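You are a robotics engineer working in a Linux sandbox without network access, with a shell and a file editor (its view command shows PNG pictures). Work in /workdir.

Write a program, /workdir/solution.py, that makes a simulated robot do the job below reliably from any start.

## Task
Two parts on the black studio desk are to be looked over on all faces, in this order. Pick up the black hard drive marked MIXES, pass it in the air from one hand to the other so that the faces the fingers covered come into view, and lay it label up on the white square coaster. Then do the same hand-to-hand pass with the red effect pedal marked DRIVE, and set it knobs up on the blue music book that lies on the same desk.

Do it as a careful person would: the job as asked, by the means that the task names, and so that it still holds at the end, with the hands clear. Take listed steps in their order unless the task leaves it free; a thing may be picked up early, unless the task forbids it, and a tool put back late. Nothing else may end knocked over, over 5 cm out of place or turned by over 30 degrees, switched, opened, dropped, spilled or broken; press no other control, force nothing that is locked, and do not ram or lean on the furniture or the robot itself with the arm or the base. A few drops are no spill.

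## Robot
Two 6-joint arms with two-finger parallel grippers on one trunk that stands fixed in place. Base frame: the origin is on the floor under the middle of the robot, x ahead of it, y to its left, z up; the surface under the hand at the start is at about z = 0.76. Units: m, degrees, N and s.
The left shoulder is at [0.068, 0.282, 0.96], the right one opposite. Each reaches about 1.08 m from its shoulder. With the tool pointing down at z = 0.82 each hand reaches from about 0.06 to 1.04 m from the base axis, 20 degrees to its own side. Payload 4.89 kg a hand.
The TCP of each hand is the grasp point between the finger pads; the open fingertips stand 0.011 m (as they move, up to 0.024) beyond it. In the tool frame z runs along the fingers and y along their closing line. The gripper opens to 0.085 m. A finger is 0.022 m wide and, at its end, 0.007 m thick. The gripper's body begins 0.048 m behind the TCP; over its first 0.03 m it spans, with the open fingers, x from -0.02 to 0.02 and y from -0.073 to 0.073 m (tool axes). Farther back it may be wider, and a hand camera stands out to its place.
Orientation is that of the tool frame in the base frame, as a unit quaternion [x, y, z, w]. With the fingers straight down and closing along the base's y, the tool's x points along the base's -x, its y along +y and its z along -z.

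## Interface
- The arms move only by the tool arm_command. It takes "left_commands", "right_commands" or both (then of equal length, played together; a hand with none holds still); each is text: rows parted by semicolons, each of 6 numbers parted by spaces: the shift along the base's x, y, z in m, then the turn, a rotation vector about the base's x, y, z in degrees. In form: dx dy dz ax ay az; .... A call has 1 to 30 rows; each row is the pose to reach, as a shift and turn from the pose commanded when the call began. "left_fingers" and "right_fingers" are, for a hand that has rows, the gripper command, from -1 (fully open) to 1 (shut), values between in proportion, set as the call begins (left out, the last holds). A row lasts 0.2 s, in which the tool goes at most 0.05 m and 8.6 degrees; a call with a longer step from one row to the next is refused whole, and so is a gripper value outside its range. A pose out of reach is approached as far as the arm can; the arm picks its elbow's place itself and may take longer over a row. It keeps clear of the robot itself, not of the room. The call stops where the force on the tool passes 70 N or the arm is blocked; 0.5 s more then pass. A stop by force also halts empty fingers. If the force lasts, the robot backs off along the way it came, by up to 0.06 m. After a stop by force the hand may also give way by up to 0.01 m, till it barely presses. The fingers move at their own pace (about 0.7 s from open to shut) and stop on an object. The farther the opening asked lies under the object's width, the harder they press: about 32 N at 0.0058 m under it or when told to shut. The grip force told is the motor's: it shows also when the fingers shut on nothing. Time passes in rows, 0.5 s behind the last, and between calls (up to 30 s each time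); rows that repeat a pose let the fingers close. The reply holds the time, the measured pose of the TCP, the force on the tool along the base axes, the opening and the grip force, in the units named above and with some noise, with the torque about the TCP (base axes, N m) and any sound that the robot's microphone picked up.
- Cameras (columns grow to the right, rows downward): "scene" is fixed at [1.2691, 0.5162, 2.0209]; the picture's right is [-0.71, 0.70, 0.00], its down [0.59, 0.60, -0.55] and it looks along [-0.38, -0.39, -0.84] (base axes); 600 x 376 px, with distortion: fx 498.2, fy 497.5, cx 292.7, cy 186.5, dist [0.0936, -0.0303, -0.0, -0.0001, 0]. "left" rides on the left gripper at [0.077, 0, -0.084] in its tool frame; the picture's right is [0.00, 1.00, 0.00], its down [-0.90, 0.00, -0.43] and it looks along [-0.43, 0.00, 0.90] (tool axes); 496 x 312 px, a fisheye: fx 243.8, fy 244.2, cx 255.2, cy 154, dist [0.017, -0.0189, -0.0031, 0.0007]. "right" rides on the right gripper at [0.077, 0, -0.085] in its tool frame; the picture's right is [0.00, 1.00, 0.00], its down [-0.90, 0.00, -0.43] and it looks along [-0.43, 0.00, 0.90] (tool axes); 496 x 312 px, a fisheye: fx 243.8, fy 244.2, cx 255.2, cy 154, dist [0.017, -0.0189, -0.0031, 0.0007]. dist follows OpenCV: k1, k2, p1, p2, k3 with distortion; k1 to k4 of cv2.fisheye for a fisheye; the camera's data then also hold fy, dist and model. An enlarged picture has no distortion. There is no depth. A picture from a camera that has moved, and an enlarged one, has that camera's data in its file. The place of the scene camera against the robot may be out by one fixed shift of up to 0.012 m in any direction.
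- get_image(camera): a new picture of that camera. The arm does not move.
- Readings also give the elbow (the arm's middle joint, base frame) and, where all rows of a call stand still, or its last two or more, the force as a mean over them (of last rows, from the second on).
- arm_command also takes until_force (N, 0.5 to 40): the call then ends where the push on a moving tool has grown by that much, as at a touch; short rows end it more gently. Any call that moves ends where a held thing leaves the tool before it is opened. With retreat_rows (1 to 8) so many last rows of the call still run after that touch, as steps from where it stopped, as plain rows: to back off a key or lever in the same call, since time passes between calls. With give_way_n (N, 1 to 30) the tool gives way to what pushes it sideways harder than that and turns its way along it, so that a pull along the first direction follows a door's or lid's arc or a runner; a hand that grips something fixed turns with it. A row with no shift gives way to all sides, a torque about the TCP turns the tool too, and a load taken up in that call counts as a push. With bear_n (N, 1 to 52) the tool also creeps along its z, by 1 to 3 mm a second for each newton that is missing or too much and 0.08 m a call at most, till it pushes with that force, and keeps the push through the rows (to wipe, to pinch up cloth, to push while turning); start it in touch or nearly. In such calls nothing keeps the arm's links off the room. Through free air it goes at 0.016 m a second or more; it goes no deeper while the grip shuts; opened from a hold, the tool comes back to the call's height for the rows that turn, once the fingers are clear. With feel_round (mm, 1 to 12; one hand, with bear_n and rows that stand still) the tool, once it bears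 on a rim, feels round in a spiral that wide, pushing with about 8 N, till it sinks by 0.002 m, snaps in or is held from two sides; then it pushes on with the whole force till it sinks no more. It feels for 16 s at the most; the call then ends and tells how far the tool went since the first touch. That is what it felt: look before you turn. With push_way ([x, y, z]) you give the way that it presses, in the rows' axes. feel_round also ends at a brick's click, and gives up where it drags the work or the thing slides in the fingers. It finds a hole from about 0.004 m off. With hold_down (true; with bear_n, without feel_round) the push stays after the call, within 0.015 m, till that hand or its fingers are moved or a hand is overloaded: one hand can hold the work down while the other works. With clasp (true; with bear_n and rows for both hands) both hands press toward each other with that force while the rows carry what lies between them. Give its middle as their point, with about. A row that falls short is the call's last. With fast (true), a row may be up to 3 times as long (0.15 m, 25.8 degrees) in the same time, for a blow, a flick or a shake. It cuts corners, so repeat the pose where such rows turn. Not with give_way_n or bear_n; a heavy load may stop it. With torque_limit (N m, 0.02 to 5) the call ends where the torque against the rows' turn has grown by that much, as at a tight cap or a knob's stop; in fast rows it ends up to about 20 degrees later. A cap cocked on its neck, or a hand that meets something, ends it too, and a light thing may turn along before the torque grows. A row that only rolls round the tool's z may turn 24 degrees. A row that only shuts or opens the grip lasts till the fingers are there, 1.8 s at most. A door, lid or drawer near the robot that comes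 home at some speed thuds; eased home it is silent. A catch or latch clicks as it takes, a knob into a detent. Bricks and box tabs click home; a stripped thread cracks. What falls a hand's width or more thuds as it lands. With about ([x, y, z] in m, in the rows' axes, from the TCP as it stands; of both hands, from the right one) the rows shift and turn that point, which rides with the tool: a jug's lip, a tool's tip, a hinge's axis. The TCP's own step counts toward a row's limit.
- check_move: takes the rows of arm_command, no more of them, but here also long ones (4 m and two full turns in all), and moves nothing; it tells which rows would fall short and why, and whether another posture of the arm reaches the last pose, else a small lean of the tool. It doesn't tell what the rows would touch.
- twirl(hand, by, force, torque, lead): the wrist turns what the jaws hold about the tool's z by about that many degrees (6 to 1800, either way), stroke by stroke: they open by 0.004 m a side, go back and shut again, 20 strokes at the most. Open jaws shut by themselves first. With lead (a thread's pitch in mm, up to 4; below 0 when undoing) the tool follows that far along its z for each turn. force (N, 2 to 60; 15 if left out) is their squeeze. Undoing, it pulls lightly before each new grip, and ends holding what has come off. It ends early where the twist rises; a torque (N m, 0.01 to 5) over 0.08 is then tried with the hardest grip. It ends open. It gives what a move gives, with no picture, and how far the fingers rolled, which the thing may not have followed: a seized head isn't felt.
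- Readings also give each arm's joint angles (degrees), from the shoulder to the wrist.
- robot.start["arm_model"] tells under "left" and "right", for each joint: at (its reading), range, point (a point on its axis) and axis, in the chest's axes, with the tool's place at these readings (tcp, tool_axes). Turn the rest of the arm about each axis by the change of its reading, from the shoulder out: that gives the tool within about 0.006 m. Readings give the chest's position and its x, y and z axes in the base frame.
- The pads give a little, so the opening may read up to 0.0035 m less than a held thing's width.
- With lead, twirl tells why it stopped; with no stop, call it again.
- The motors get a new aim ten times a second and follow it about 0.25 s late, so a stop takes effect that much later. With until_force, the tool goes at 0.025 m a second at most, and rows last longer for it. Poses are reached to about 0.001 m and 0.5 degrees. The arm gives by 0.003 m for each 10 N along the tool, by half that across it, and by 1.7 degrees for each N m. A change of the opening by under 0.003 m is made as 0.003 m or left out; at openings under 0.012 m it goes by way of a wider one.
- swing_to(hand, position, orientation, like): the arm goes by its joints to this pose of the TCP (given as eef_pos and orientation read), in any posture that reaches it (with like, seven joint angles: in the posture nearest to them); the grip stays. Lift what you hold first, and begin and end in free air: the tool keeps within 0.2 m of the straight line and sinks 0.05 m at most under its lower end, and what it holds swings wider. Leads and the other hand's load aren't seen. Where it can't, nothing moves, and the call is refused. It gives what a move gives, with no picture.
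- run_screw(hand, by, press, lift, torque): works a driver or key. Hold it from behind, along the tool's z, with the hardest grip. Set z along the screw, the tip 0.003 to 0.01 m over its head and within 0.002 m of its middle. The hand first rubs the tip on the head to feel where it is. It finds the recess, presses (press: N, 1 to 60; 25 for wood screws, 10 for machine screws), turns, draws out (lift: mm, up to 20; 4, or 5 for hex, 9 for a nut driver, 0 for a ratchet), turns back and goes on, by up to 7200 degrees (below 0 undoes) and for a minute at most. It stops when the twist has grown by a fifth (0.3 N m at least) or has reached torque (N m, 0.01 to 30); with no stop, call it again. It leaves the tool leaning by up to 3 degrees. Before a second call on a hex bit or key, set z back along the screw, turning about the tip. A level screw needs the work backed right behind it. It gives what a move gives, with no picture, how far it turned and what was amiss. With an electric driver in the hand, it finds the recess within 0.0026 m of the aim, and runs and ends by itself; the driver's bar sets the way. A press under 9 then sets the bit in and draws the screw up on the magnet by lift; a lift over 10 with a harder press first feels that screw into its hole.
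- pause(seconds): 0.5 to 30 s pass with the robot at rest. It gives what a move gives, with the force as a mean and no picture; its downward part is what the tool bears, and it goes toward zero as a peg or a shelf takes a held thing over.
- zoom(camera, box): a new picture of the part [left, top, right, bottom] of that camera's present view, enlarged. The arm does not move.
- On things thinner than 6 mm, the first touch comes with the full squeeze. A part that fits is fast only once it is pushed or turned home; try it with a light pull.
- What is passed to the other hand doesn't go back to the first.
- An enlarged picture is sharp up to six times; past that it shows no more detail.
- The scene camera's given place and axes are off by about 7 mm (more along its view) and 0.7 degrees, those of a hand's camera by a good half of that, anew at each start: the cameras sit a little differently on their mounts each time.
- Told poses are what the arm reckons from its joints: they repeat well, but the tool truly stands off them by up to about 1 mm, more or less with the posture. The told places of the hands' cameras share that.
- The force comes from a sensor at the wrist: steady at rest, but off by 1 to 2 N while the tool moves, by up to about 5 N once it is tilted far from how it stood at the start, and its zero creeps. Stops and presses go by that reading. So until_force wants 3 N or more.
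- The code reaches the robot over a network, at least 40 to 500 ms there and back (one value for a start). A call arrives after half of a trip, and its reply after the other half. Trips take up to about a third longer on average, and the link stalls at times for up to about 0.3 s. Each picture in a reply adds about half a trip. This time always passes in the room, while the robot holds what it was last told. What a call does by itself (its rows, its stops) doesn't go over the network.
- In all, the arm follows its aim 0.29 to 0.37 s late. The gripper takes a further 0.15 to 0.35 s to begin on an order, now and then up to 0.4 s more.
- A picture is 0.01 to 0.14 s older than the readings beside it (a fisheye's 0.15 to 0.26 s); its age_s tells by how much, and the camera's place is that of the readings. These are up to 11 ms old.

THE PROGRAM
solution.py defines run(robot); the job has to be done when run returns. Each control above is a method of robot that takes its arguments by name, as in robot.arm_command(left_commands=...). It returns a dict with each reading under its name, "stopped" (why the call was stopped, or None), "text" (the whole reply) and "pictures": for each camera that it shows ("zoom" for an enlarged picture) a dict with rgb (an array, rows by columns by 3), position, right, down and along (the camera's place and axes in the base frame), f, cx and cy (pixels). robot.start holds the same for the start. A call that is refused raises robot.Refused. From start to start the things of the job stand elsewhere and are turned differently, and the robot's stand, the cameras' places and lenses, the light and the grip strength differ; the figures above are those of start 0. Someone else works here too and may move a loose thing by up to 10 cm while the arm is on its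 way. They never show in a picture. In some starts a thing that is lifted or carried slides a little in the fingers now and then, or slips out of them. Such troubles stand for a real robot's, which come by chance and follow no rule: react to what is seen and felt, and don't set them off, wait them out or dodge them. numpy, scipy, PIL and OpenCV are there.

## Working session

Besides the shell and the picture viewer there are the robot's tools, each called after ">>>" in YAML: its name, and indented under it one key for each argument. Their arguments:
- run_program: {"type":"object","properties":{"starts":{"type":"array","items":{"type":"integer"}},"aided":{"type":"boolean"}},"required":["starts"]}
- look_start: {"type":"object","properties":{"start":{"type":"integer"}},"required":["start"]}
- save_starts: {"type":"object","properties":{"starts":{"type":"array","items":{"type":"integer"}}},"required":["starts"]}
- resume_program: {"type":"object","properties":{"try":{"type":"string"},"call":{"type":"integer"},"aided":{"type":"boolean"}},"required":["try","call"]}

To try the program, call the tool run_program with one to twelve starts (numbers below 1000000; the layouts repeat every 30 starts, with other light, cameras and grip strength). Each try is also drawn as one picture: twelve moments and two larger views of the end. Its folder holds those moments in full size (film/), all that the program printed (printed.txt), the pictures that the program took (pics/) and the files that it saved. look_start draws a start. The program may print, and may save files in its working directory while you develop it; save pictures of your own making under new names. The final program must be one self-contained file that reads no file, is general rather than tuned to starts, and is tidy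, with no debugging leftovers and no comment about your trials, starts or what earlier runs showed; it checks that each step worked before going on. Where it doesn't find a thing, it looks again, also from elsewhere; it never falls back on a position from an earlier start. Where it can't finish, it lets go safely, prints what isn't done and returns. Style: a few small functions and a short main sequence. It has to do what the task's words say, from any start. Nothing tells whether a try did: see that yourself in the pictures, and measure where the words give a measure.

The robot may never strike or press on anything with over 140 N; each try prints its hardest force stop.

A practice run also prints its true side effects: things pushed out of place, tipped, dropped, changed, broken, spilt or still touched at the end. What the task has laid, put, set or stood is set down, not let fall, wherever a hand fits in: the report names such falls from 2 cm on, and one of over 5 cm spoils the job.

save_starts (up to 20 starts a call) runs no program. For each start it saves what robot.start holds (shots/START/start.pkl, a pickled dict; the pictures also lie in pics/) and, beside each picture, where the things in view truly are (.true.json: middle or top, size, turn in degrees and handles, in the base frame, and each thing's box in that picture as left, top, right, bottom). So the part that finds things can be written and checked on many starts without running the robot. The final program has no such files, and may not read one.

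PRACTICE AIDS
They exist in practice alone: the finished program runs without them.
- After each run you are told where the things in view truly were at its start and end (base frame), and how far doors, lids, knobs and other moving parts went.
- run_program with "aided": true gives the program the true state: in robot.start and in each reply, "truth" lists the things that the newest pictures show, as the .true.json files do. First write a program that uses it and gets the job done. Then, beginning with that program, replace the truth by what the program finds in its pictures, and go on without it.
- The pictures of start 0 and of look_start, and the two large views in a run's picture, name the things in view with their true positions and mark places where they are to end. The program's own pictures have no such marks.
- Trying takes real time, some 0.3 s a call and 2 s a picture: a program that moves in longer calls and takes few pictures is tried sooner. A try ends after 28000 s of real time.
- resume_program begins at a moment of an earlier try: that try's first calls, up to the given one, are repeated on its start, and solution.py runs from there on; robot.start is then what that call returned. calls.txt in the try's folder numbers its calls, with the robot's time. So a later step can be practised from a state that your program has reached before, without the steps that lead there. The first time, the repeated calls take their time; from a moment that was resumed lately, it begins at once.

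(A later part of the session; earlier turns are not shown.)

>>> run_program:
  starts: [0,1,3,6,12,13]
  aided: true

```text
start 0: the program ran to its end; ended at 187 s after 87 calls; force stops 0; side effects: none; picture: runs/008_start0/film.png
truly, at the start (base frame, m): hard drive middle [0.749, 0.174, 0.767], turned -47.0 degrees; blank coaster middle [0.744, 0.379, 0.762], turned 127.0 degrees; effect pedal middle [0.73, -0.034, 0.785], turned 150.0 degrees; music book middle [0.782, -0.408, 0.764], turned 134.0 degrees; computer mouse middle [0.99, -0.092, 0.779], turned -70.0 degrees; mixer delete button middle [0.857, 0.529, 0.802], slid to -0.0 (shut 0.0, open 0.003); mixer export button middle [0.837, 0.557, 0.802], slid to -0.0 (shut 0.0, open 0.003)
truly, at the end (base frame, m): hard drive middle [0.743, 0.377, 0.771], turned 61.0 degrees; blank coaster middle [0.744, 0.379, 0.762], turned 127.0 degrees; effect pedal middle [0.785, -0.404, 0.793], turned -151.0 degrees; music book middle [0.782, -0.408, 0.764], turned 134.0 degrees; mixer mic fader middle [0.74, 0.684, 0.808], slid to 0.0 (shut 0.0, open 0.05); mixer piano fader middle [0.761, 0.653, 0.808], slid to 0.0 (shut 0.0, open 0.05)
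truly, parts that move: mixer delete button slides from 0 (shut) to 3 (open) mm: -0 at the start, -0 to -0 on the way, -0 at the end; mixer export button slides from 0 (shut) to 3 (open) mm: -0 at the start, -0 to -0 on the way, -0 at the end; keyboard enter button slides from 0 (shut) to 3 (open) mm: -0 at the start, -0 to -0 on the way, -0 at the end; keyboard space button slides from 0 (shut) to 3 (open) mm: -0 at the start, -0 to -0 on the way, -0 at the end; power conditioner main switch turns from 0 (shut) to 36 (open) degrees: 36 at the start, 36 to 36 on the way, 36 at the end; mixer play button slides from 0 (shut) to 3 (open) mm: -0 at the start, -0 to -0 on the way, -0 at the end; mixer mic fader slides from 0 (shut) to 50 (open) mm: 0 at the start, 0 to 0 on the way, 0 at the end; mixer piano fader slides from 0 (shut) to 50 (open) mm: 0 at the start, 0 to 0 on the way, 0 at the end
[22] Setback: the hard drive is no longer where it was.
[87] Done: passing the hard drive and setting it on the coaster.
[87] Done: passing the effect pedal and setting it on the music book.

start 1: the program ran to its end; ended at 259 s after 110 calls; force stops 0; side effects: none; picture: runs/008_start1/film.png
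truly, at the start (base frame, m): hard drive middle [0.687, 0.201, 0.767], turned -158.0 degrees; blank coaster middle [0.716, 0.337, 0.762], turned -49.0 degrees; effect pedal middle [0.656, -0.045, 0.785], turned -66.0 degrees; music book middle [0.709, -0.36, 0.764], turned -131.0 degrees; keyboard space button middle [0.866, 0.271, 0.781], slid to -0.0 (shut 0.0, open 0.003); keyboard enter button middle [0.841, 0.092, 0.781], slid to -0.0 (shut 0.0, open 0.003); computer keyboard middle [0.905, 0.225, 0.772], turned -98.0 degrees; mixer delete button middle [0.757, 0.529, 0.802], slid to -0.0 (shut 0.0, open 0.003); mixer export button middle [0.737, 0.557, 0.802], slid to -0.0 (shut 0.0, open 0.003); mixer play button middle [0.792, 0.553, 0.802], slid to -0.0 (shut 0.0, open 0.003); mixer click button middle [0.717, 0.586, 0.802], slid to -0.0 (shut 0.0, open 0.003); mixer stop button middle [0.772, 0.582, 0.802], slid to -0.0 (shut 0.0, open 0.003); mixer record button middle [0.752, 0.611, 0.802], slid to -0.0 (shut 0.0, open 0.003); mixer monitor knob middle [0.85, 0.594, 0.813], turned to 0.0 degrees (shut 0.0, open 270.0); mixer main fader middle [0.704, 0.637, 0.808], slid to 0.025 (shut 0.0, open 0.05); computer mouse middle [0.89, -0.15, 0.779], turned -70.0 degrees
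truly, at the end (base frame, m): hard drive middle [0.715, 0.339, 0.771], turned -114.0 degrees; blank coaster middle [0.716, 0.337, 0.762], turned -49.0 degrees; effect pedal middle [0.713, -0.355, 0.793], turned -151.0 degrees; music book middle [0.709, -0.36, 0.764], turned -131.0 degrees; mixer mic fader middle [0.64, 0.685, 0.808], slid to 0.0 (shut 0.0, open 0.05); mixer click button middle [0.717, 0.586, 0.802], slid to -0.0 (shut 0.0, open 0.003); mixer export button middle [0.737, 0.557, 0.802], slid to -0.0 (shut 0.0, open 0.003); mixer delete button middle [0.757, 0.529, 0.802], slid to -0.0 (shut 0.0, open 0.003); mixer record button middle [0.752, 0.611, 0.802], slid to -0.0 (shut 0.0, open 0.003); desk microphone middle [0.69, -0.78, 0.927], turned -90.0 degrees; mixer stop button middle [0.772, 0.582, 0.802], slid to -0.0 (shut 0.0, open 0.003); mixer play button middle [0.792, 0.553, 0.802], slid to -0.0 (shut 0.0, open 0.003); desk mixer middle [0.75, 0.64, 0.781], turned -55.0 degrees
truly, parts that move: keyboard space button slides from 0 (shut) to 3 (open) mm: -0 at the start, -0 to -0 on the way, -0 at the end; keyboard enter button slides from 0 (shut) to 3 (open) mm: -0 at the start, -0 to -0 on the way, -0 at the end; mixer delete button slides from 0 (shut) to 3 (open) mm: -0 at the start, -0 to -0 on the way, -0 at the end; mixer export button slides from 0 (shut) to 3 (open) mm: -0 at the start, -0 to -0 on the way, -0 at the end; mixer play button slides from 0 (shut) to 3 (open) mm: -0 at the start, -0 to -0 on the way, -0 at the end; mixer click button slides from 0 (shut) to 3 (open) mm: -0 at the start, -0 to -0 on the way, -0 at the end; mixer stop button slides from 0 (shut) to 3 (open) mm: -0 at the start, -0 to -0 on the way, -0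 at the end; mixer record button slides from 0 (shut) to 3 (open) mm: -0 at the start, -0 to -0 on the way, -0 at the end
[22] Setback: the hard drive is no longer where it was.
[66] Setback: the effect pedal is not in the left hand.
[110] Done: passing the hard drive and setting it on the coaster.
[110] Done: passing the effect pedal and setting it on the music book.

start 3: the program ran to its end; ended at 538 s after 261 calls; force stops 0; side effects: stompbox tipped; picture: runs/008_start3/film.png
truly, at the start (base frame, m): hard drive middle [0.604, 0.151, 0.767], turned -69.0 degrees; blank coaster middle [0.732, 0.305, 0.762], turned 57.0 degrees; effect pedal middle [0.776, -0.061, 0.785], turned 2.0 degrees; music book middle [0.727, -0.374, 0.764], turned -60.0 degrees; computer mouse middle [0.89, -0.133, 0.779], turned -70.0 degrees; keyboard enter button middle [0.841, 0.092, 0.781], slid to -0.0 (shut 0.0, open 0.003); keyboard space button middle [0.866, 0.271, 0.781], slid to -0.0 (shut 0.0, open 0.003); note box middle [1.08, -0.19, 0.915], turned -90.0 degrees; computer keyboard middle [0.905, 0.225, 0.772], turned -98.0 degrees; desk clock middle [1.1, -0.285, 0.917], turned -100.0 degrees; mixer delete button middle [0.757, 0.529, 0.802], slid to -0.0 (shut 0.0, open 0.003); power conditioner main switch middle [1.016, 0.015, 0.911], turned to 36.0 degrees (shut 0.0, open 36.0); mixer export button middle [0.737, 0.557, 0.802], slid to -0.0 (shut 0.0, open 0.003)
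truly, at the end (base frame, m): hard drive middle [0.737, 0.302, 0.771], turned -114.0 degrees; blank coaster middle [0.732, 0.305, 0.762], turned 57.0 degrees; effect pedal middle [0.769, -0.134, 0.793], turned -143.0 degrees; music book middle [0.727, -0.374, 0.764], turned -60.0 degrees; mixer piano fader middle [0.661, 0.653, 0.808], slid to 0.0 (shut 0.0, open 0.05); mixer mic fader middle [0.64, 0.685, 0.808], slid to 0.0 (shut 0.0, open 0.05); mixer click button middle [0.717, 0.586, 0.802], slid to -0.0 (shut 0.0, open 0.003); mixer main fader middle [0.704, 0.637, 0.808], slid to 0.025 (shut 0.0, open 0.05); mixer export button middle [0.737, 0.557, 0.802], slid to -0.0 (shut 0.0, open 0.003); mixer delete button middle [0.757, 0.529, 0.802], slid to -0.0 (shut 0.0, open 0.003); mixer record button middle [0.752, 0.611, 0.802], slid to -0.0 (shut 0.0, open 0.003); desk microphone middle [0.69, -0.78, 0.927], turned -90.0 degrees; mixer stop button middle [0.772, 0.582, 0.802], slid to -0.0 (shut 0.0, open 0.003); mixer play button middle [0.792, 0.553, 0.802], slid to -0.0 (shut 0.0, open 0.003); desk mixer middle [0.75, 0.64, 0.781], turned -55.0 degrees; mixer phantom power switch middle [0.746, 0.686, 0.814], turned to -0.0 degrees (shut 0.0, open 36.0)
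truly, parts that move: keyboard enter button slides from 0 (shut) to 3 (open) mm: -0 at the start, -0 to -0 on the way, -0 at the end; keyboard space button slides from 0 (shut) to 3 (open) mm: -0 at the start, -0 to -0 on the way, -0 at the end; mixer delete button slides from 0 (shut) to 3 (open) mm: -0 at the start, -0 to -0 on the way, -0 at the end; power conditioner main switch turns from 0 (shut) to 36 (open) degrees: 36 at the start, 36 to 36 on the way, 36 at the end; mixer export button slides from 0 (shut) to 3 (open) mm: -0 at the start, -0 to -0 on the way, -0 at the end; mixer play button slides from 0 (shut) to 3 (open) mm: -0 at the start, -0 to -0 on the way, -0 at the end; mixer piano fader slides from 0 (shut) to 50 (open) mm: 0 at the start, 0 to 0 on the way, 0 at the end; mixer click button slides from 0 (shut) to 3 (open) mm: -0 at the start, -0 to -0 on the way, -0 at the end
[62] Setback: the effect pedal is not in the right hand.
[88] Setback: the effect pedal is no longer where it was.
[99] Setback: the effect pedal is no longer where it was.
[113] Setback: the effect pedal is no longer where it was.
[124] Setback: the effect pedal is no longer where it was.
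[135] Setback: the effect pedal is no longer where it was.
[146] Setback: the effect pedal is no longer where it was.
[157] Setback: the effect pedal is no longer where it was.
[168] Setback: the effect pedal is no longer where it was.
[182] Setback: the effect pedal is no longer where it was.
[196] Setback: the effect pedal is no longer where it was.
[210] Setback: the effect pedal is no longer where it was.
[221] Setback: the effect pedal is no longer where it was.
[232] Setback: the effect pedal is no longer where it was.
[243] Setback: the effect pedal is no longer where it was.
[257] Setback: the effect pedal is no longer where it was.
[261] Done: passing the hard drive and setting it on the coaster.
[261] Not done: passing the effect pedal and setting it on the music book.

start 6: the program ran to its end; ended at 368 s after 170 calls; force stops 0; side effects: none; picture: runs/008_start6/film.png
truly, at the start (base frame, m): hard drive middle [0.746, 0.122, 0.767], turned -106.0 degrees; blank coaster middle [0.638, 0.375, 0.762], turned 73.0 degrees; effect pedal middle [0.637, -0.085, 0.785], turned 52.0 degrees; music book middle [0.669, -0.365, 0.764], turned 114.0 degrees; mixer delete button middle [0.757, 0.529, 0.802], slid to -0.0 (shut 0.0, open 0.003); computer mouse middle [0.89, -0.151, 0.779], turned -70.0 degrees; mixer export button middle [0.737, 0.557, 0.802], slid to -0.0 (shut 0.0, open 0.003); mixer click button middle [0.717, 0.586, 0.802], slid to -0.0 (shut 0.0, open 0.003); keyboard space button middle [0.866, 0.271, 0.781], slid to -0.0 (shut 0.0, open 0.003); mixer play button middle [0.792, 0.553, 0.802], slid to -0.0 (shut 0.0, open 0.003); mixer stop button middle [0.772, 0.582, 0.802], slid to -0.0 (shut 0.0, open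 0.003); mixer record button middle [0.752, 0.611, 0.802], slid to -0.0 (shut 0.0, open 0.003); mixer main fader middle [0.704, 0.637, 0.808], slid to 0.025 (shut 0.0, open 0.05); mixer piano fader middle [0.661, 0.653, 0.808], slid to 0.0 (shut 0.0, open 0.05); computer keyboard middle [0.905, 0.225, 0.772], turned -98.0 degrees; keyboard enter button middle [0.841, 0.092, 0.781], slid to -0.0 (shut 0.0, open 0.003)
truly, at the end (base frame, m): hard drive middle [0.637, 0.375, 0.771], turned -90.0 degrees; blank coaster middle [0.638, 0.375, 0.762], turned 73.0 degrees; effect pedal middle [0.673, -0.36, 0.793], turned 20.0 degrees; music book middle [0.669, -0.365, 0.764], turned 114.0 degrees; mixer piano fader middle [0.661, 0.653, 0.808], slid to 0.0 (shut 0.0, open 0.05); mixer mic fader middle [0.64, 0.685, 0.808], slid to 0.0 (shut 0.0, open 0.05); mixer click button middle [0.717, 0.586, 0.802], slid to -0.0 (shut 0.0, open 0.003); mixer main fader middle [0.704, 0.637, 0.808], slid to 0.025 (shut 0.0, open 0.05); mixer export button middle [0.737, 0.557, 0.802], slid to -0.0 (shut 0.0, open 0.003); mixer record button middle [0.752, 0.611, 0.802], slid to -0.0 (shut 0.0, open 0.003); desk microphone middle [0.69, -0.78, 0.927], turned -90.0 degrees; mixer stop button middle [0.772, 0.582, 0.802], slid to -0.0 (shut 0.0, open 0.003); desk mixer middle [0.75, 0.64, 0.781], turned -55.0 degrees; mixer phantom power switch middle [0.746, 0.686, 0.814], turned to -0.0 degrees (shut 0.0, open 36.0)
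truly, parts that move: mixer delete button slides from 0 (shut) to 3 (open) mm: -0 at the start, -0 to -0 on the way, -0 at the end; mixer export button slides from 0 (shut) to 3 (open) mm: -0 at the start, -0 to -0 on the way, -0 at the end; mixer click button slides from 0 (shut) to 3 (open) mm: -0 at the start, -0 to -0 on the way, -0 at the end; keyboard space button slides from 0 (shut) to 3 (open) mm: -0 at the start, -0 to -0 on the way, -0 at the end; mixer play button slides from 0 (shut) to 3 (open) mm: -0 at the start, -0 to -0 on the way, -0 at the end; mixer stop button slides from 0 (shut) to 3 (open) mm: -0 at the start, -0 to -0 on the way, -0 at the end; mixer record button slides from 0 (shut) to 3 (open) mm: -0 at the start, -0 to -0 on the way, -0 at the end; mixer main fader slides from 0 (shut) to 50 (open) mm: 25 at the start, 25 to 25 on the way, 25 at the end
[25] Setback: the hard drive is not in the right hand.
[39] Setback: the hard drive is no longer where it was.
[56] Setback: the hard drive is not in the right hand.
[77] Setback: the hard drive is not in the left hand.
[115] Setback: the effect pedal is not in the left hand.
[132] Setback: the effect pedal is not in the left hand.
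[170] Done: passing the hard drive and setting it on the coaster.
[170] Done: passing the effect pedal and setting it on the music book.

start 12: the program ran to its end; ended at 348 s after 164 calls; force stops 0; side effects: none; picture: runs/008_start12/film.png
truly, at the start (base frame, m): hard drive middle [0.742, -0.069, 0.767], turned -73.0 degrees; blank coaster middle [0.791, 0.117, 0.762], turned -26.0 degrees; effect pedal middle [0.857, -0.239, 0.785], turned 138.0 degrees; music book middle [0.793, -0.467, 0.764], turned 82.0 degrees
truly, at the end (base frame, m): hard drive middle [0.792, 0.114, 0.771], turned -119.0 degrees; blank coaster middle [0.791, 0.117, 0.762], turned -26.0 degrees; effect pedal middle [0.949, -0.244, 0.785], turned 141.0 degrees; music book middle [0.793, -0.467, 0.764], turned 82.0 degrees
truly, parts that move: keyboard enter button slides from 0 (shut) to 3 (open) mm: -0 at the start, -0 to -0 on the way, -0 at the end; keyboard space button slides from 0 (shut) to 3 (open) mm: -0 at the start, -0 to -0 on the way, -0 at the end; mixer delete button slides from 0 (shut) to 3 (open) mm: -0 at the start, -0 to -0 on the way, -0 at the end; power conditioner main switch turns from 0 (shut) to 36 (open) degrees: 36 at the start, 36 to 36 on the way, 36 at the end; mixer export button slides from 0 (shut) to 3 (open) mm: -0 at the start, -0 to -0 on the way, -0 at the end; mixer play button slides from 0 (shut) to 3 (open) mm: -0 at the start, -0 to -0 on the way, -0 at the end; mixer piano fader slides from 0 (shut) to 50 (open) mm: 0 at the start, 0 to 0 on the way, 0 at the end; mixer click button slides from 0 (shut) to 3 (open) mm: -0 at the start, -0 to -0 on the way, -0 at the end
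[55] Setback: the effect pedal is no longer where it was.
[62] Setback: no pass of the effect pedal is within reach.
[69] Setback: no pass of the effect pedal is within reach.
[76] Setback: no pass of the effect pedal is within reach.
[83] Setback: no pass of the effect pedal is within reach.
[90] Setback: no pass of the effect pedal is within reach.
[97] Setback: no pass of the effect pedal is within reach.
[104] Setback: no pass of the effect pedal is within reach.
[111] Setback: no pass of the effect pedal is within reach.
[118] Setback: no pass of the effect pedal is within reach.
[125] Setback: no pass of the effect pedal is within reach.
[132] Setback: no pass of the effect pedal is within reach.
[139] Setback: no pass of the effect pedal is within reach.
[146] Setback: no pass of the effect pedal is within reach.
[153] Setback: no pass of the effect pedal is within reach.
[160] Setback: no pass of the effect pedal is within reach.
[164] Done: passing the hard drive and setting it on the coaster.
[164] Not done: passing the effect pedal and setting it on the music book.

start 13: the program ran to its end; ended at 354 s after 177 calls; force stops 0; side effects: none; picture: runs/008_start13/film.png
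truly, at the start (base frame, m): hard drive middle [0.738, -0.075, 0.767], turned 139.0 degrees; blank coaster middle [0.666, 0.211, 0.762], turned 27.0 degrees; effect pedal middle [0.666, -0.301, 0.785], turned 127.0 degrees; music book middle [0.73, -0.49, 0.764], turned -90.0 degrees; desk microphone middle [0.69, -0.78, 0.927], turned -90.0 degrees; keyboard enter button middle [0.841, 0.092, 0.781], slid to -0.0 (shut 0.0, open 0.003); computer mouse middle [0.89, -0.35, 0.779], turned -70.0 degrees
truly, at the end (base frame, m): hard drive middle [0.669, 0.206, 0.771], turned -130.0 degrees; blank coaster middle [0.666, 0.211, 0.762], turned 27.0 degrees; effect pedal middle [0.666, -0.301, 0.785], turned 127.0 degrees; music book middle [0.73, -0.49, 0.764], turned -90.0 degrees; mixer piano fader middle [0.661, 0.653, 0.808], slid to 0.0 (shut 0.0, open 0.05); mixer mic fader middle [0.64, 0.685, 0.808], slid to 0.0 (shut 0.0, open 0.05); mixer click button middle [0.717, 0.586, 0.802], slid to -0.0 (shut 0.0, open 0.003); mixer main fader middle [0.704, 0.637, 0.808], slid to 0.025 (shut 0.0, open 0.05); mixer export button middle [0.737, 0.557, 0.802], slid to -0.0 (shut 0.0, open 0.003); mixer delete button middle [0.757, 0.529, 0.802], slid to -0.0 (shut 0.0, open 0.003); mixer record button middle [0.752, 0.611, 0.802], slid to -0.0 (shut 0.0, open 0.003); desk microphone middle [0.69, -0.78, 0.927], turned -90.0 degrees; mixer stop button middle [0.772, 0.582, 0.802], slid to -0.0 (shut 0.0, open 0.003); mixer play button middle [0.792, 0.553, 0.802], slid to -0.0 (shut 0.0, open 0.003); desk mixer middle [0.75, 0.64, 0.781], turned -55.0 degrees; mixer phantom power switch middle [0.746, 0.686, 0.814], turned to -0.0 degrees (shut 0.0, open 36.0)
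truly, parts that move: keyboard enter button slides from 0 (shut) to 3 (open) mm: -0 at the start, -0 to -0 on the way, -0 at the end; keyboard space button slides from 0 (shut) to 3 (open) mm: -0 at the start, -0 to -0 on the way, -0 at the end; mixer delete button slides from 0 (shut) to 3 (open) mm: -0 at the start, -0 to -0 on the way, -0 at the end; mixer play button slides from 0 (shut) to 3 (open) mm: -0 at the start, -0 to -0 on the way, -0 at the end; mixer export button slides from 0 (shut) to 3 (open) mm: -0 at the start, -0 to -0 on the way, -0 at the end; mixer stop button slides from 0 (shut) to 3 (open) mm: -0 at the start, -0 to -0 on the way, -0 at the end; mixer click button slides from 0 (shut) to 3 (open) mm: -0 at the start, -0 to -0 on the way, -0 at the end; power conditioner main switch turns from 0 (shut) to 36 (open) degrees: 36 at the start, 36 to 36 on the way, 36 at the end
[25] Setback: the hard drive is not in the right hand.
[68] Setback: no pass of the effect pedal is within reach.
[75] Setback: no pass of the effect pedal is within reach.
[82] Setback: no pass of the effect pedal is within reach.
[89] Setback: no pass of the effect pedal is within reach.
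[96] Setback: no pass of the effect pedal is within reach.
[103] Setback: no pass of the effect pedal is within reach.
[110] Setback: no pass of the effect pedal is within reach.
[117] Setback: no pass of the effect pedal is within reach.
[124] Setback: no pass of the effect pedal is within reach.
[131] Setback: no pass of the effect pedal is within reach.
[138] Setback: no pass of the effect pedal is within reach.
[145] Setback: no pass of the effect pedal is within reach.
[152] Setback: no pass of the effect pedal is within reach.
[159] Setback: no pass of the effect pedal is within reach.
[166] Setback: no pass of the effect pedal is within reach.
[173] Setback: no pass of the effect pedal is within reach.
[177] Done: passing the hard drive and setting it on the coaster.
[177] Not done: passing the effect pedal and setting it on the music book.
```

```bash
cd /workdir && cat dev/build.sh && wc -l dev/p*.py && cat dev/p1_geo.py dev/p3_plan.py
```

```text
#!/bin/bash
cd /workdir/dev
cat p1_geo.py p2_vis.py p3_plan.py p4_act.py > ../solution.py
[ "$1" = final ] || cat p5_dev.py >> ../solution.py
python3 -m py_compile ../solution.py && wc -l ../solution.py
   62 dev/p1_geo.py
  172 dev/p2_vis.py
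  237 dev/p3_plan.py
  334 dev/p4_act.py
   59 dev/p5_dev.py
  864 total
"""Pass the hard drive and the effect pedal from hand to hand and set each on its place."""
import itertools
from collections import namedtuple

import cv2
import numpy as np
from numpy.linalg import inv, norm
from scipy.optimize import least_squares
from scipy.spatial.transform import Rotation

DESK = 0.76
SIDE = {'left': 1, 'right': -1}
OTHER = {'left': 'right', 'right': 'left'}


# ---------------------------------------------------------------- frames (4 x 4 matrices)

def frame(axes=np.eye(3), origin=(0, 0, 0)):
    matrix = np.eye(4)
    matrix[:3, :3], matrix[:3, 3] = axes, origin
    return matrix


def shift(x=0.0, y=0.0, z=0.0):
    return frame(origin=(x, y, z))


def turn(x=0.0, y=0.0, z=0.0):
    """A turn by a rotation vector in degrees."""
    return frame(cv2.Rodrigues(np.radians([x, y, z], dtype=float))[0])


def turn_between(start, end):
    """The rotation vector, in base axes and degrees, from one frame to another."""
    return Rotation.from_matrix(end[:3, :3] @ start[:3, :3].T).as_rotvec(degrees=True)


def carried(pose, points):
    return points @ pose[:3, :3].T + pose[:3, 3]


def yaw_of(pose):
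    return np.degrees(np.arctan2(pose[1, 0], pose[0, 0]))


def apart(one, other):
    """The level distance between two frames."""
    return norm(one[:2, 3] - other[:2, 3])


def lattice(*axes):
    return np.array(list(itertools.product(*axes)), dtype=float)


def tool_pose(readings, hand):
    return frame(Rotation.from_quat(readings[hand + '_orientation']).as_matrix(), readings[hand + '_eef_pos'])


def fingertip(opening):
    """How far the fingertips stand beyond the TCP."""
    return np.sqrt(0.0575 ** 2 - (opening / 2 - 0.0057) ** 2) - 0.033


# ---------------------------------------------------------------- room and reach

FULL_OPENING = 0.0853
TILT = 32           # a part is passed and laid down tipped by this much about its length
CARRY_GAP = 0.03    # parts are carried low, so that one that slips does not fall far
TRAVEL_GAP = 0.07
HOVER = shift(z=0.1)

# `grip` is the tool's frame in the part's. `side` is the long side (+1 or -1) from which the
# fingers hold top and bottom, or 0 when they come from above and hold the two long sides.
Hold = namedtuple('Hold', 'part grip side')


class Desk:
    """What is known to lie on the desk. Behind the front strip, gear is taken to stand everywhere."""

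    def __init__(self):
        self.poses = {}
        self.edge = 1.0

    def heights(self, points, without=None):
        depth = points[:, 0] - self.edge
        gear = np.select([depth > 0.42, depth > 0.22], [0.6, 0.04])
        top = np.full(len(points), DESK)
        for thing, pose in self.poses.items():
            outside = (abs(carried(inv(pose), points)[:, :2]) - np.array(thing.size[:2]) / 2).max(1)
            gear[outside < 0.025] = 0
            if thing is not without:
                top[outside < 0.002] = np.maximum(top[outside < 0.002], pose[2, 3] + thing.height)
        return np.maximum(top, DESK + gear)

    def gap(self, pose, points, without=None):
        """The least height of the points, given in `pose`, over whatever lies under them."""
        points = carried(pose, points)
        return (points[:, 2] - self.heights(points, without)).min()

    def resting(self, thing, pose):
        """The pose at the height of what bears the thing there: the desk or a flatter thing."""
        under = [other.height for other, at in self.poses.items() if other.height < thing.height
                 and (abs((inv(at) @ pose)[:2, 3]) < np.array(other.size[:2]) / 2).all()]
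        return shift(pose[0, 3], pose[1, 3], DESK + max(under, default=0)) @ turn(z=yaw_of(pose))


def hand_points(opening):
    """Points on the outside of the fingers, gripper, camera and wrist, in the tool's frame."""
    ends, half = np.array([-1, 1]), opening / 2
    return np.vstack([lattice(ends * 0.011, np.r_[ends * half, ends * (half + 0.007)], [fingertip(opening)]),
                      lattice(ends * 0.016, ends * (half + 0.018), [-0.022]),
                      lattice(ends * 0.022, [-half - 0.031, 0, half + 0.031], [-0.048, -0.078]),
                      lattice([0.06, 0.1], ends * 0.025, [-0.07, -0.11]),
                      lattice([-0.05, 0, 0.05], [-0.05, 0, 0.05], [-0.13, -0.19, -0.25])])


def part_points(part):
    return lattice(np.linspace(-0.5, 0.5, 5), np.linspace(-0.5, 0.5, 3), [0]) * part.size


def grip_width(hold):
    return hold.part.size[2 if hold.side else 1]


def strain(hand, poses):
    """How near tool poses take the arm to its limits: 0 at ease, infinite where it cannot go."""
    side, poses = SIDE[hand], np.asarray(poses)
    across, along = poses[..., :3, 0], poses[..., :3, 2]
    wrist = poses[..., :3, 3] - 0.242 * along - (0.06, 0.42 * side, 0.96)
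    swing = np.arctan2(wrist[..., 1], wrist[..., 0]) + side * np.arcsin(np.minimum(1, 0.134 / norm(wrist[..., :2], axis=-1)))
    hinge = np.stack([-np.sin(swing), np.cos(swing), 0 * swing], -1)
    link = np.cross(along, hinge)
    link /= norm(link, axis=-1, keepdims=True)
    forearm_end = wrist - 0.1 * link + 0.134 * side * hinge
    reach = norm(forearm_end, axis=-1)
    bend = abs(np.degrees(np.arcsin((along * hinge).sum(-1))))
    roll = abs(np.degrees(np.arccos(np.clip(-(across * link).sum(-1), -1, 1))))
    possible = (reach < 0.808) & (bend < 68) & (roll < 165) & (forearm_end[..., 2] + 0.96 > DESK + 0.09)
    return np.where(possible, 30 * np.maximum(0, reach - 0.76) + (roll / 150) ** 4 + (bend / 70) ** 4, np.inf)


def glide(start, end, step=0.04, long_way=False):
    """Even rows from one pose to another, turning about the vertical and tipping at once."""
    quaternion = Rotation.from_matrix(end[:3, :3] @ start[:3, :3].T).as_quat(canonical=True)
    yaw = np.degrees(2 * np.arctan2(quaternion[2], quaternion[3]))
    yaw -= 360 * np.sign(yaw) * long_way
    tip, way = turn_between(start, turn(z=-yaw) @ end), end[:3, 3] - start[:3, 3]
    count = int(np.ceil(max(norm(way) / step, np.hypot(yaw, norm(tip)) / 7.5, 1)))
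    return [frame((turn(z=yaw * f) @ turn(*tip * f) @ start)[:3, :3], start[:3, 3] + way * f)
            for f in np.arange(1, count + 1) / count]


def route(desk, hand, start, end, hold=None):
    """Rows that take a hand, and what it holds, over everything on the way; None if the arm can't."""
    points, gap, part = hand_points(FULL_OPENING), TRAVEL_GAP, None
    if hold:
        points = np.vstack([hand_points(grip_width(hold)), carried(inv(hold.grip), part_points(hold.part))])
        gap, part = CARRY_GAP, hold.part
    for long_way in (False, True):
        path = [start] + glide(start, end, 0.035, long_way)
        lifts = np.pad([max(0, gap - desk.gap(pose, points, part)) for pose in path], 1)
        path = [shift(z=lifts[i:i + 3].max()) @ pose for i, pose in enumerate(path)] + [end]
        if lifts.max() < 0.15 and strain(hand, path[2:]).max() < np.inf:
            stops = [start] + path
            return [row for a, b in zip(stops, path) if not np.allclose(a, b, atol=5e-4) for row in glide(a, b, 0.046)] or [end]
    return None


# ---------------------------------------------------------------- planning

Pass = namedtuple('Pass', 'giver first second meeting')


def side_holds(desk, hand, part, pose, offset):
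    """(cost, hold, end) for the grips on the part's long sides, `offset` toward one end, that fit in."""
    _, width, thickness = part.size
    points = np.vstack([hand_points(width), hand_points(approach_opening(part))])
    for end, lean, flip in itertools.product((1, -1), (0, 15, 30, 45, 58), (0, 180)):
        slope = np.sin(np.radians(lean))
        grip = (shift(end * (offset - 0.008 * slope), 0, max(0.0025, thickness - 0.024) + 0.011 * slope)
                @ turn(y=180 + end * lean) @ turn(z=flip) @ shift(z=-fingertip(width)))
        lift = max(0, 0.002 - desk.gap(pose @ grip, points, part))
        grip = shift(z=lift) @ grip
        cost = strain(hand, [pose @ grip, HOVER @ pose @ grip]).max() + (lean / 40) ** 2 + 200 * lift
        if cost < np.inf and lift < thickness / 3 and (lean >= 15 or not offset) and (lean <= 30 or grip[2, 0] > 0):
            yield cost, Hold(part, grip, 0), end


def approach_opening(part):
    return min(FULL_OPENING, part.size[1] + 0.014)


def face_hold(part, end, side, flip):
    """The grip on top and bottom, from one long side and toward the end that the other hand leaves free."""
    _, width, thickness = part.size
    return Hold(part, shift(-end * 0.018, side * (width / 2 - 0.021 + fingertip(thickness)), thickness / 2)
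                @ turn(x=90 * side) @ turn(z=flip), side)


def tipping(part, side):
    """The turn that raises one long side of a part about the opposite bottom edge."""
    hinge = shift(y=-side * part.size[1] / 2)
    return hinge @ turn(x=side * TILT) @ inv(hinge)


def tool_at(pose, hold):
    """The tool's pose when the held part first touches down to come to lie in `pose`."""
    return pose @ tipping(hold.part, hold.side) @ hold.grip


def swing(yaws, from_yaw):
    return abs((np.asarray(yaws) - from_yaw + 180) % 360 - 180)


def landings(desk, hand, hold, place, from_yaw):
    """(cost, pose), best first, for the ways in which the hand can set its part on the middle of a place."""
    middle = shift(*desk.poses[place][:3, 3]) @ shift(z=place.height)
    points = hand_points(grip_width(hold) + (0.04 if hold.side else 0.007))
    found = []
    for yaw in range(0, 360, 10):
        pose = middle @ turn(z=yaw) @ shift(y=-0.004 * hold.side)    # the lower finger draws it back a little
        tool = tool_at(pose, hold)
        cost = strain(hand, [tool, shift(z=0.05) @ tool]).max() + swing(yaw, from_yaw) / 120 + 3 * max(0, 0.4 * abs(hold.side) - tool[0, 2])
        if cost < np.inf and desk.gap(tool, points, hold.part) > -0.002 and desk.gap(pose, part_points(hold.part), hold.part) > -0.002:
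            found.append((cost, pose))
    return sorted(found, key=lambda option: option[0])


def meeting_spots(desk, part, pose):
    """(cost, flat pose) for places in the air over free desk where a part can change hands."""
    for y, yaw in itertools.product(np.arange(-0.25, 0.26, 0.05), range(0, 360, 15)):
        spot = shift(desk.edge + 0.125, y, DESK) @ turn(z=yaw)
        crowding = sum(max(0, 0.075 + norm(thing.size[:2]) / 2 - apart(spot, at)) * (10 + 400 * thing.height)
                       for thing, at in desk.poses.items() if thing is not part)
        yield crowding + 3 * apart(spot, pose) + 20 * y ** 2 + swing(yaw, yaw_of(pose)) / 90, spot


def pass_options(desk, part, pose, place):
    """(cost, plan) for the choices of hands, grips and meeting place that both arms can reach."""
    spot_costs, spots = map(np.array, zip(*meeting_spots(desk, part, pose)))
    for giver, taker in OTHER.items():
        holds = list(side_holds(desk, giver, part, pose, 0.026))
        stretch = 15 * max(0, apart(desk.poses[place], shift(0.06, 0.42 * SIDE[taker])) - 0.8)
        for end, side, flip in itertools.product((1, -1), (1, -1), (0, 180)):
            second = face_hold(part, end, side, flip)
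            lays = landings(desk, taker, second, place, 0)
            if not lays:
                continue
            meetings = shift(z=CARRY_GAP) @ spots @ tipping(part, side)
            takes = meetings @ second.grip
            costs = (spot_costs + stretch + strain(taker, takes) + strain(taker, takes @ shift(z=-0.1))
                     + [min(cost + (swing(yaw_of(lay), yaw_of(spot)) - swing(yaw_of(lay), 0)) / 120 for cost, lay in lays) for spot in spots[:24]] * (len(spots) // 24))
            for hold_cost, first, _ in (option for option in holds if option[2] == end):
                gives = meetings @ first.grip
                wrists_apart = SIDE[giver] * ((gives - takes) @ (0, 0, -0.24, 1))[:, 1]
                totals = hold_cost + costs + strain(giver, gives) + 15 * np.maximum(0, 0.28 - wrists_apart)
                for i in np.flatnonzero((totals < np.inf) & (wrists_apart > 0.12)):
                    yield totals[i], Pass(giver, first, second, meetings[i])


def plan_pass(desk, part, pose, place):
    """The easiest pass whose ways are all free, with its cost; (inf, None) if there is none."""
    for cost, plan in sorted(pass_options(desk, part, pose, place), key=lambda option: option[0])[:60]:
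        giver, first, second, meeting = plan
        lift = max(0, CARRY_GAP - desk.gap(meeting, part_points(part), part),
                   0.015 - desk.gap(meeting @ first.grip, hand_points(FULL_OPENING), part),
                   0.015 - desk.gap(meeting @ second.grip, hand_points(part.size[2] + 0.04), part))
        meeting = shift(z=lift) @ meeting
        if (lift < 0.015 and route(desk, giver, pose @ first.grip, meeting @ first.grip, first)
                and landing(desk, OTHER[giver], meeting @ second.grip, second, place) is not None):
            return cost, plan._replace(meeting=meeting)
    return np.inf, None


def landing(desk, hand, start, hold, place):
    """The best pose on the place to which the hand can carry its part from `start`, or None."""
    for _, pose in landings(desk, hand, hold, place, yaw_of(start @ inv(hold.grip))):
        if route(desk, hand, start, shift(z=CARRY_GAP) @ tool_at(pose, hold), hold):
            return pose
    return None


def plan_push(desk, hand, part, place):
    """The best sideways push after which the part can be passed: (cost, hold, distance)."""
    pose, best = desk.poses[part], (np.inf, None, 0)
    holds = sorted(side_holds(desk, hand, part, pose, 0), key=lambda option: option[0])
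    for way in (1, -1) if holds else ():
        hold = holds[0][1]
        points = np.vstack([carried(hold.grip, hand_points(approach_opening(part))), part_points(part) * 1.15])
        for distance in way * np.arange(0.02, 0.21, 0.02):
            there = pose @ shift(y=distance)
            if (desk.gap(there, points, part) < -0.001 or there[0, 3] < desk.edge + 0.05
                    or strain(hand, HOVER @ there @ hold.grip) == np.inf):
                break
            cost = plan_pass(desk, part, there, place)[0] + 10 * abs(distance)
            if cost < best[0]:
                best = cost, hold, distance
    return best
```

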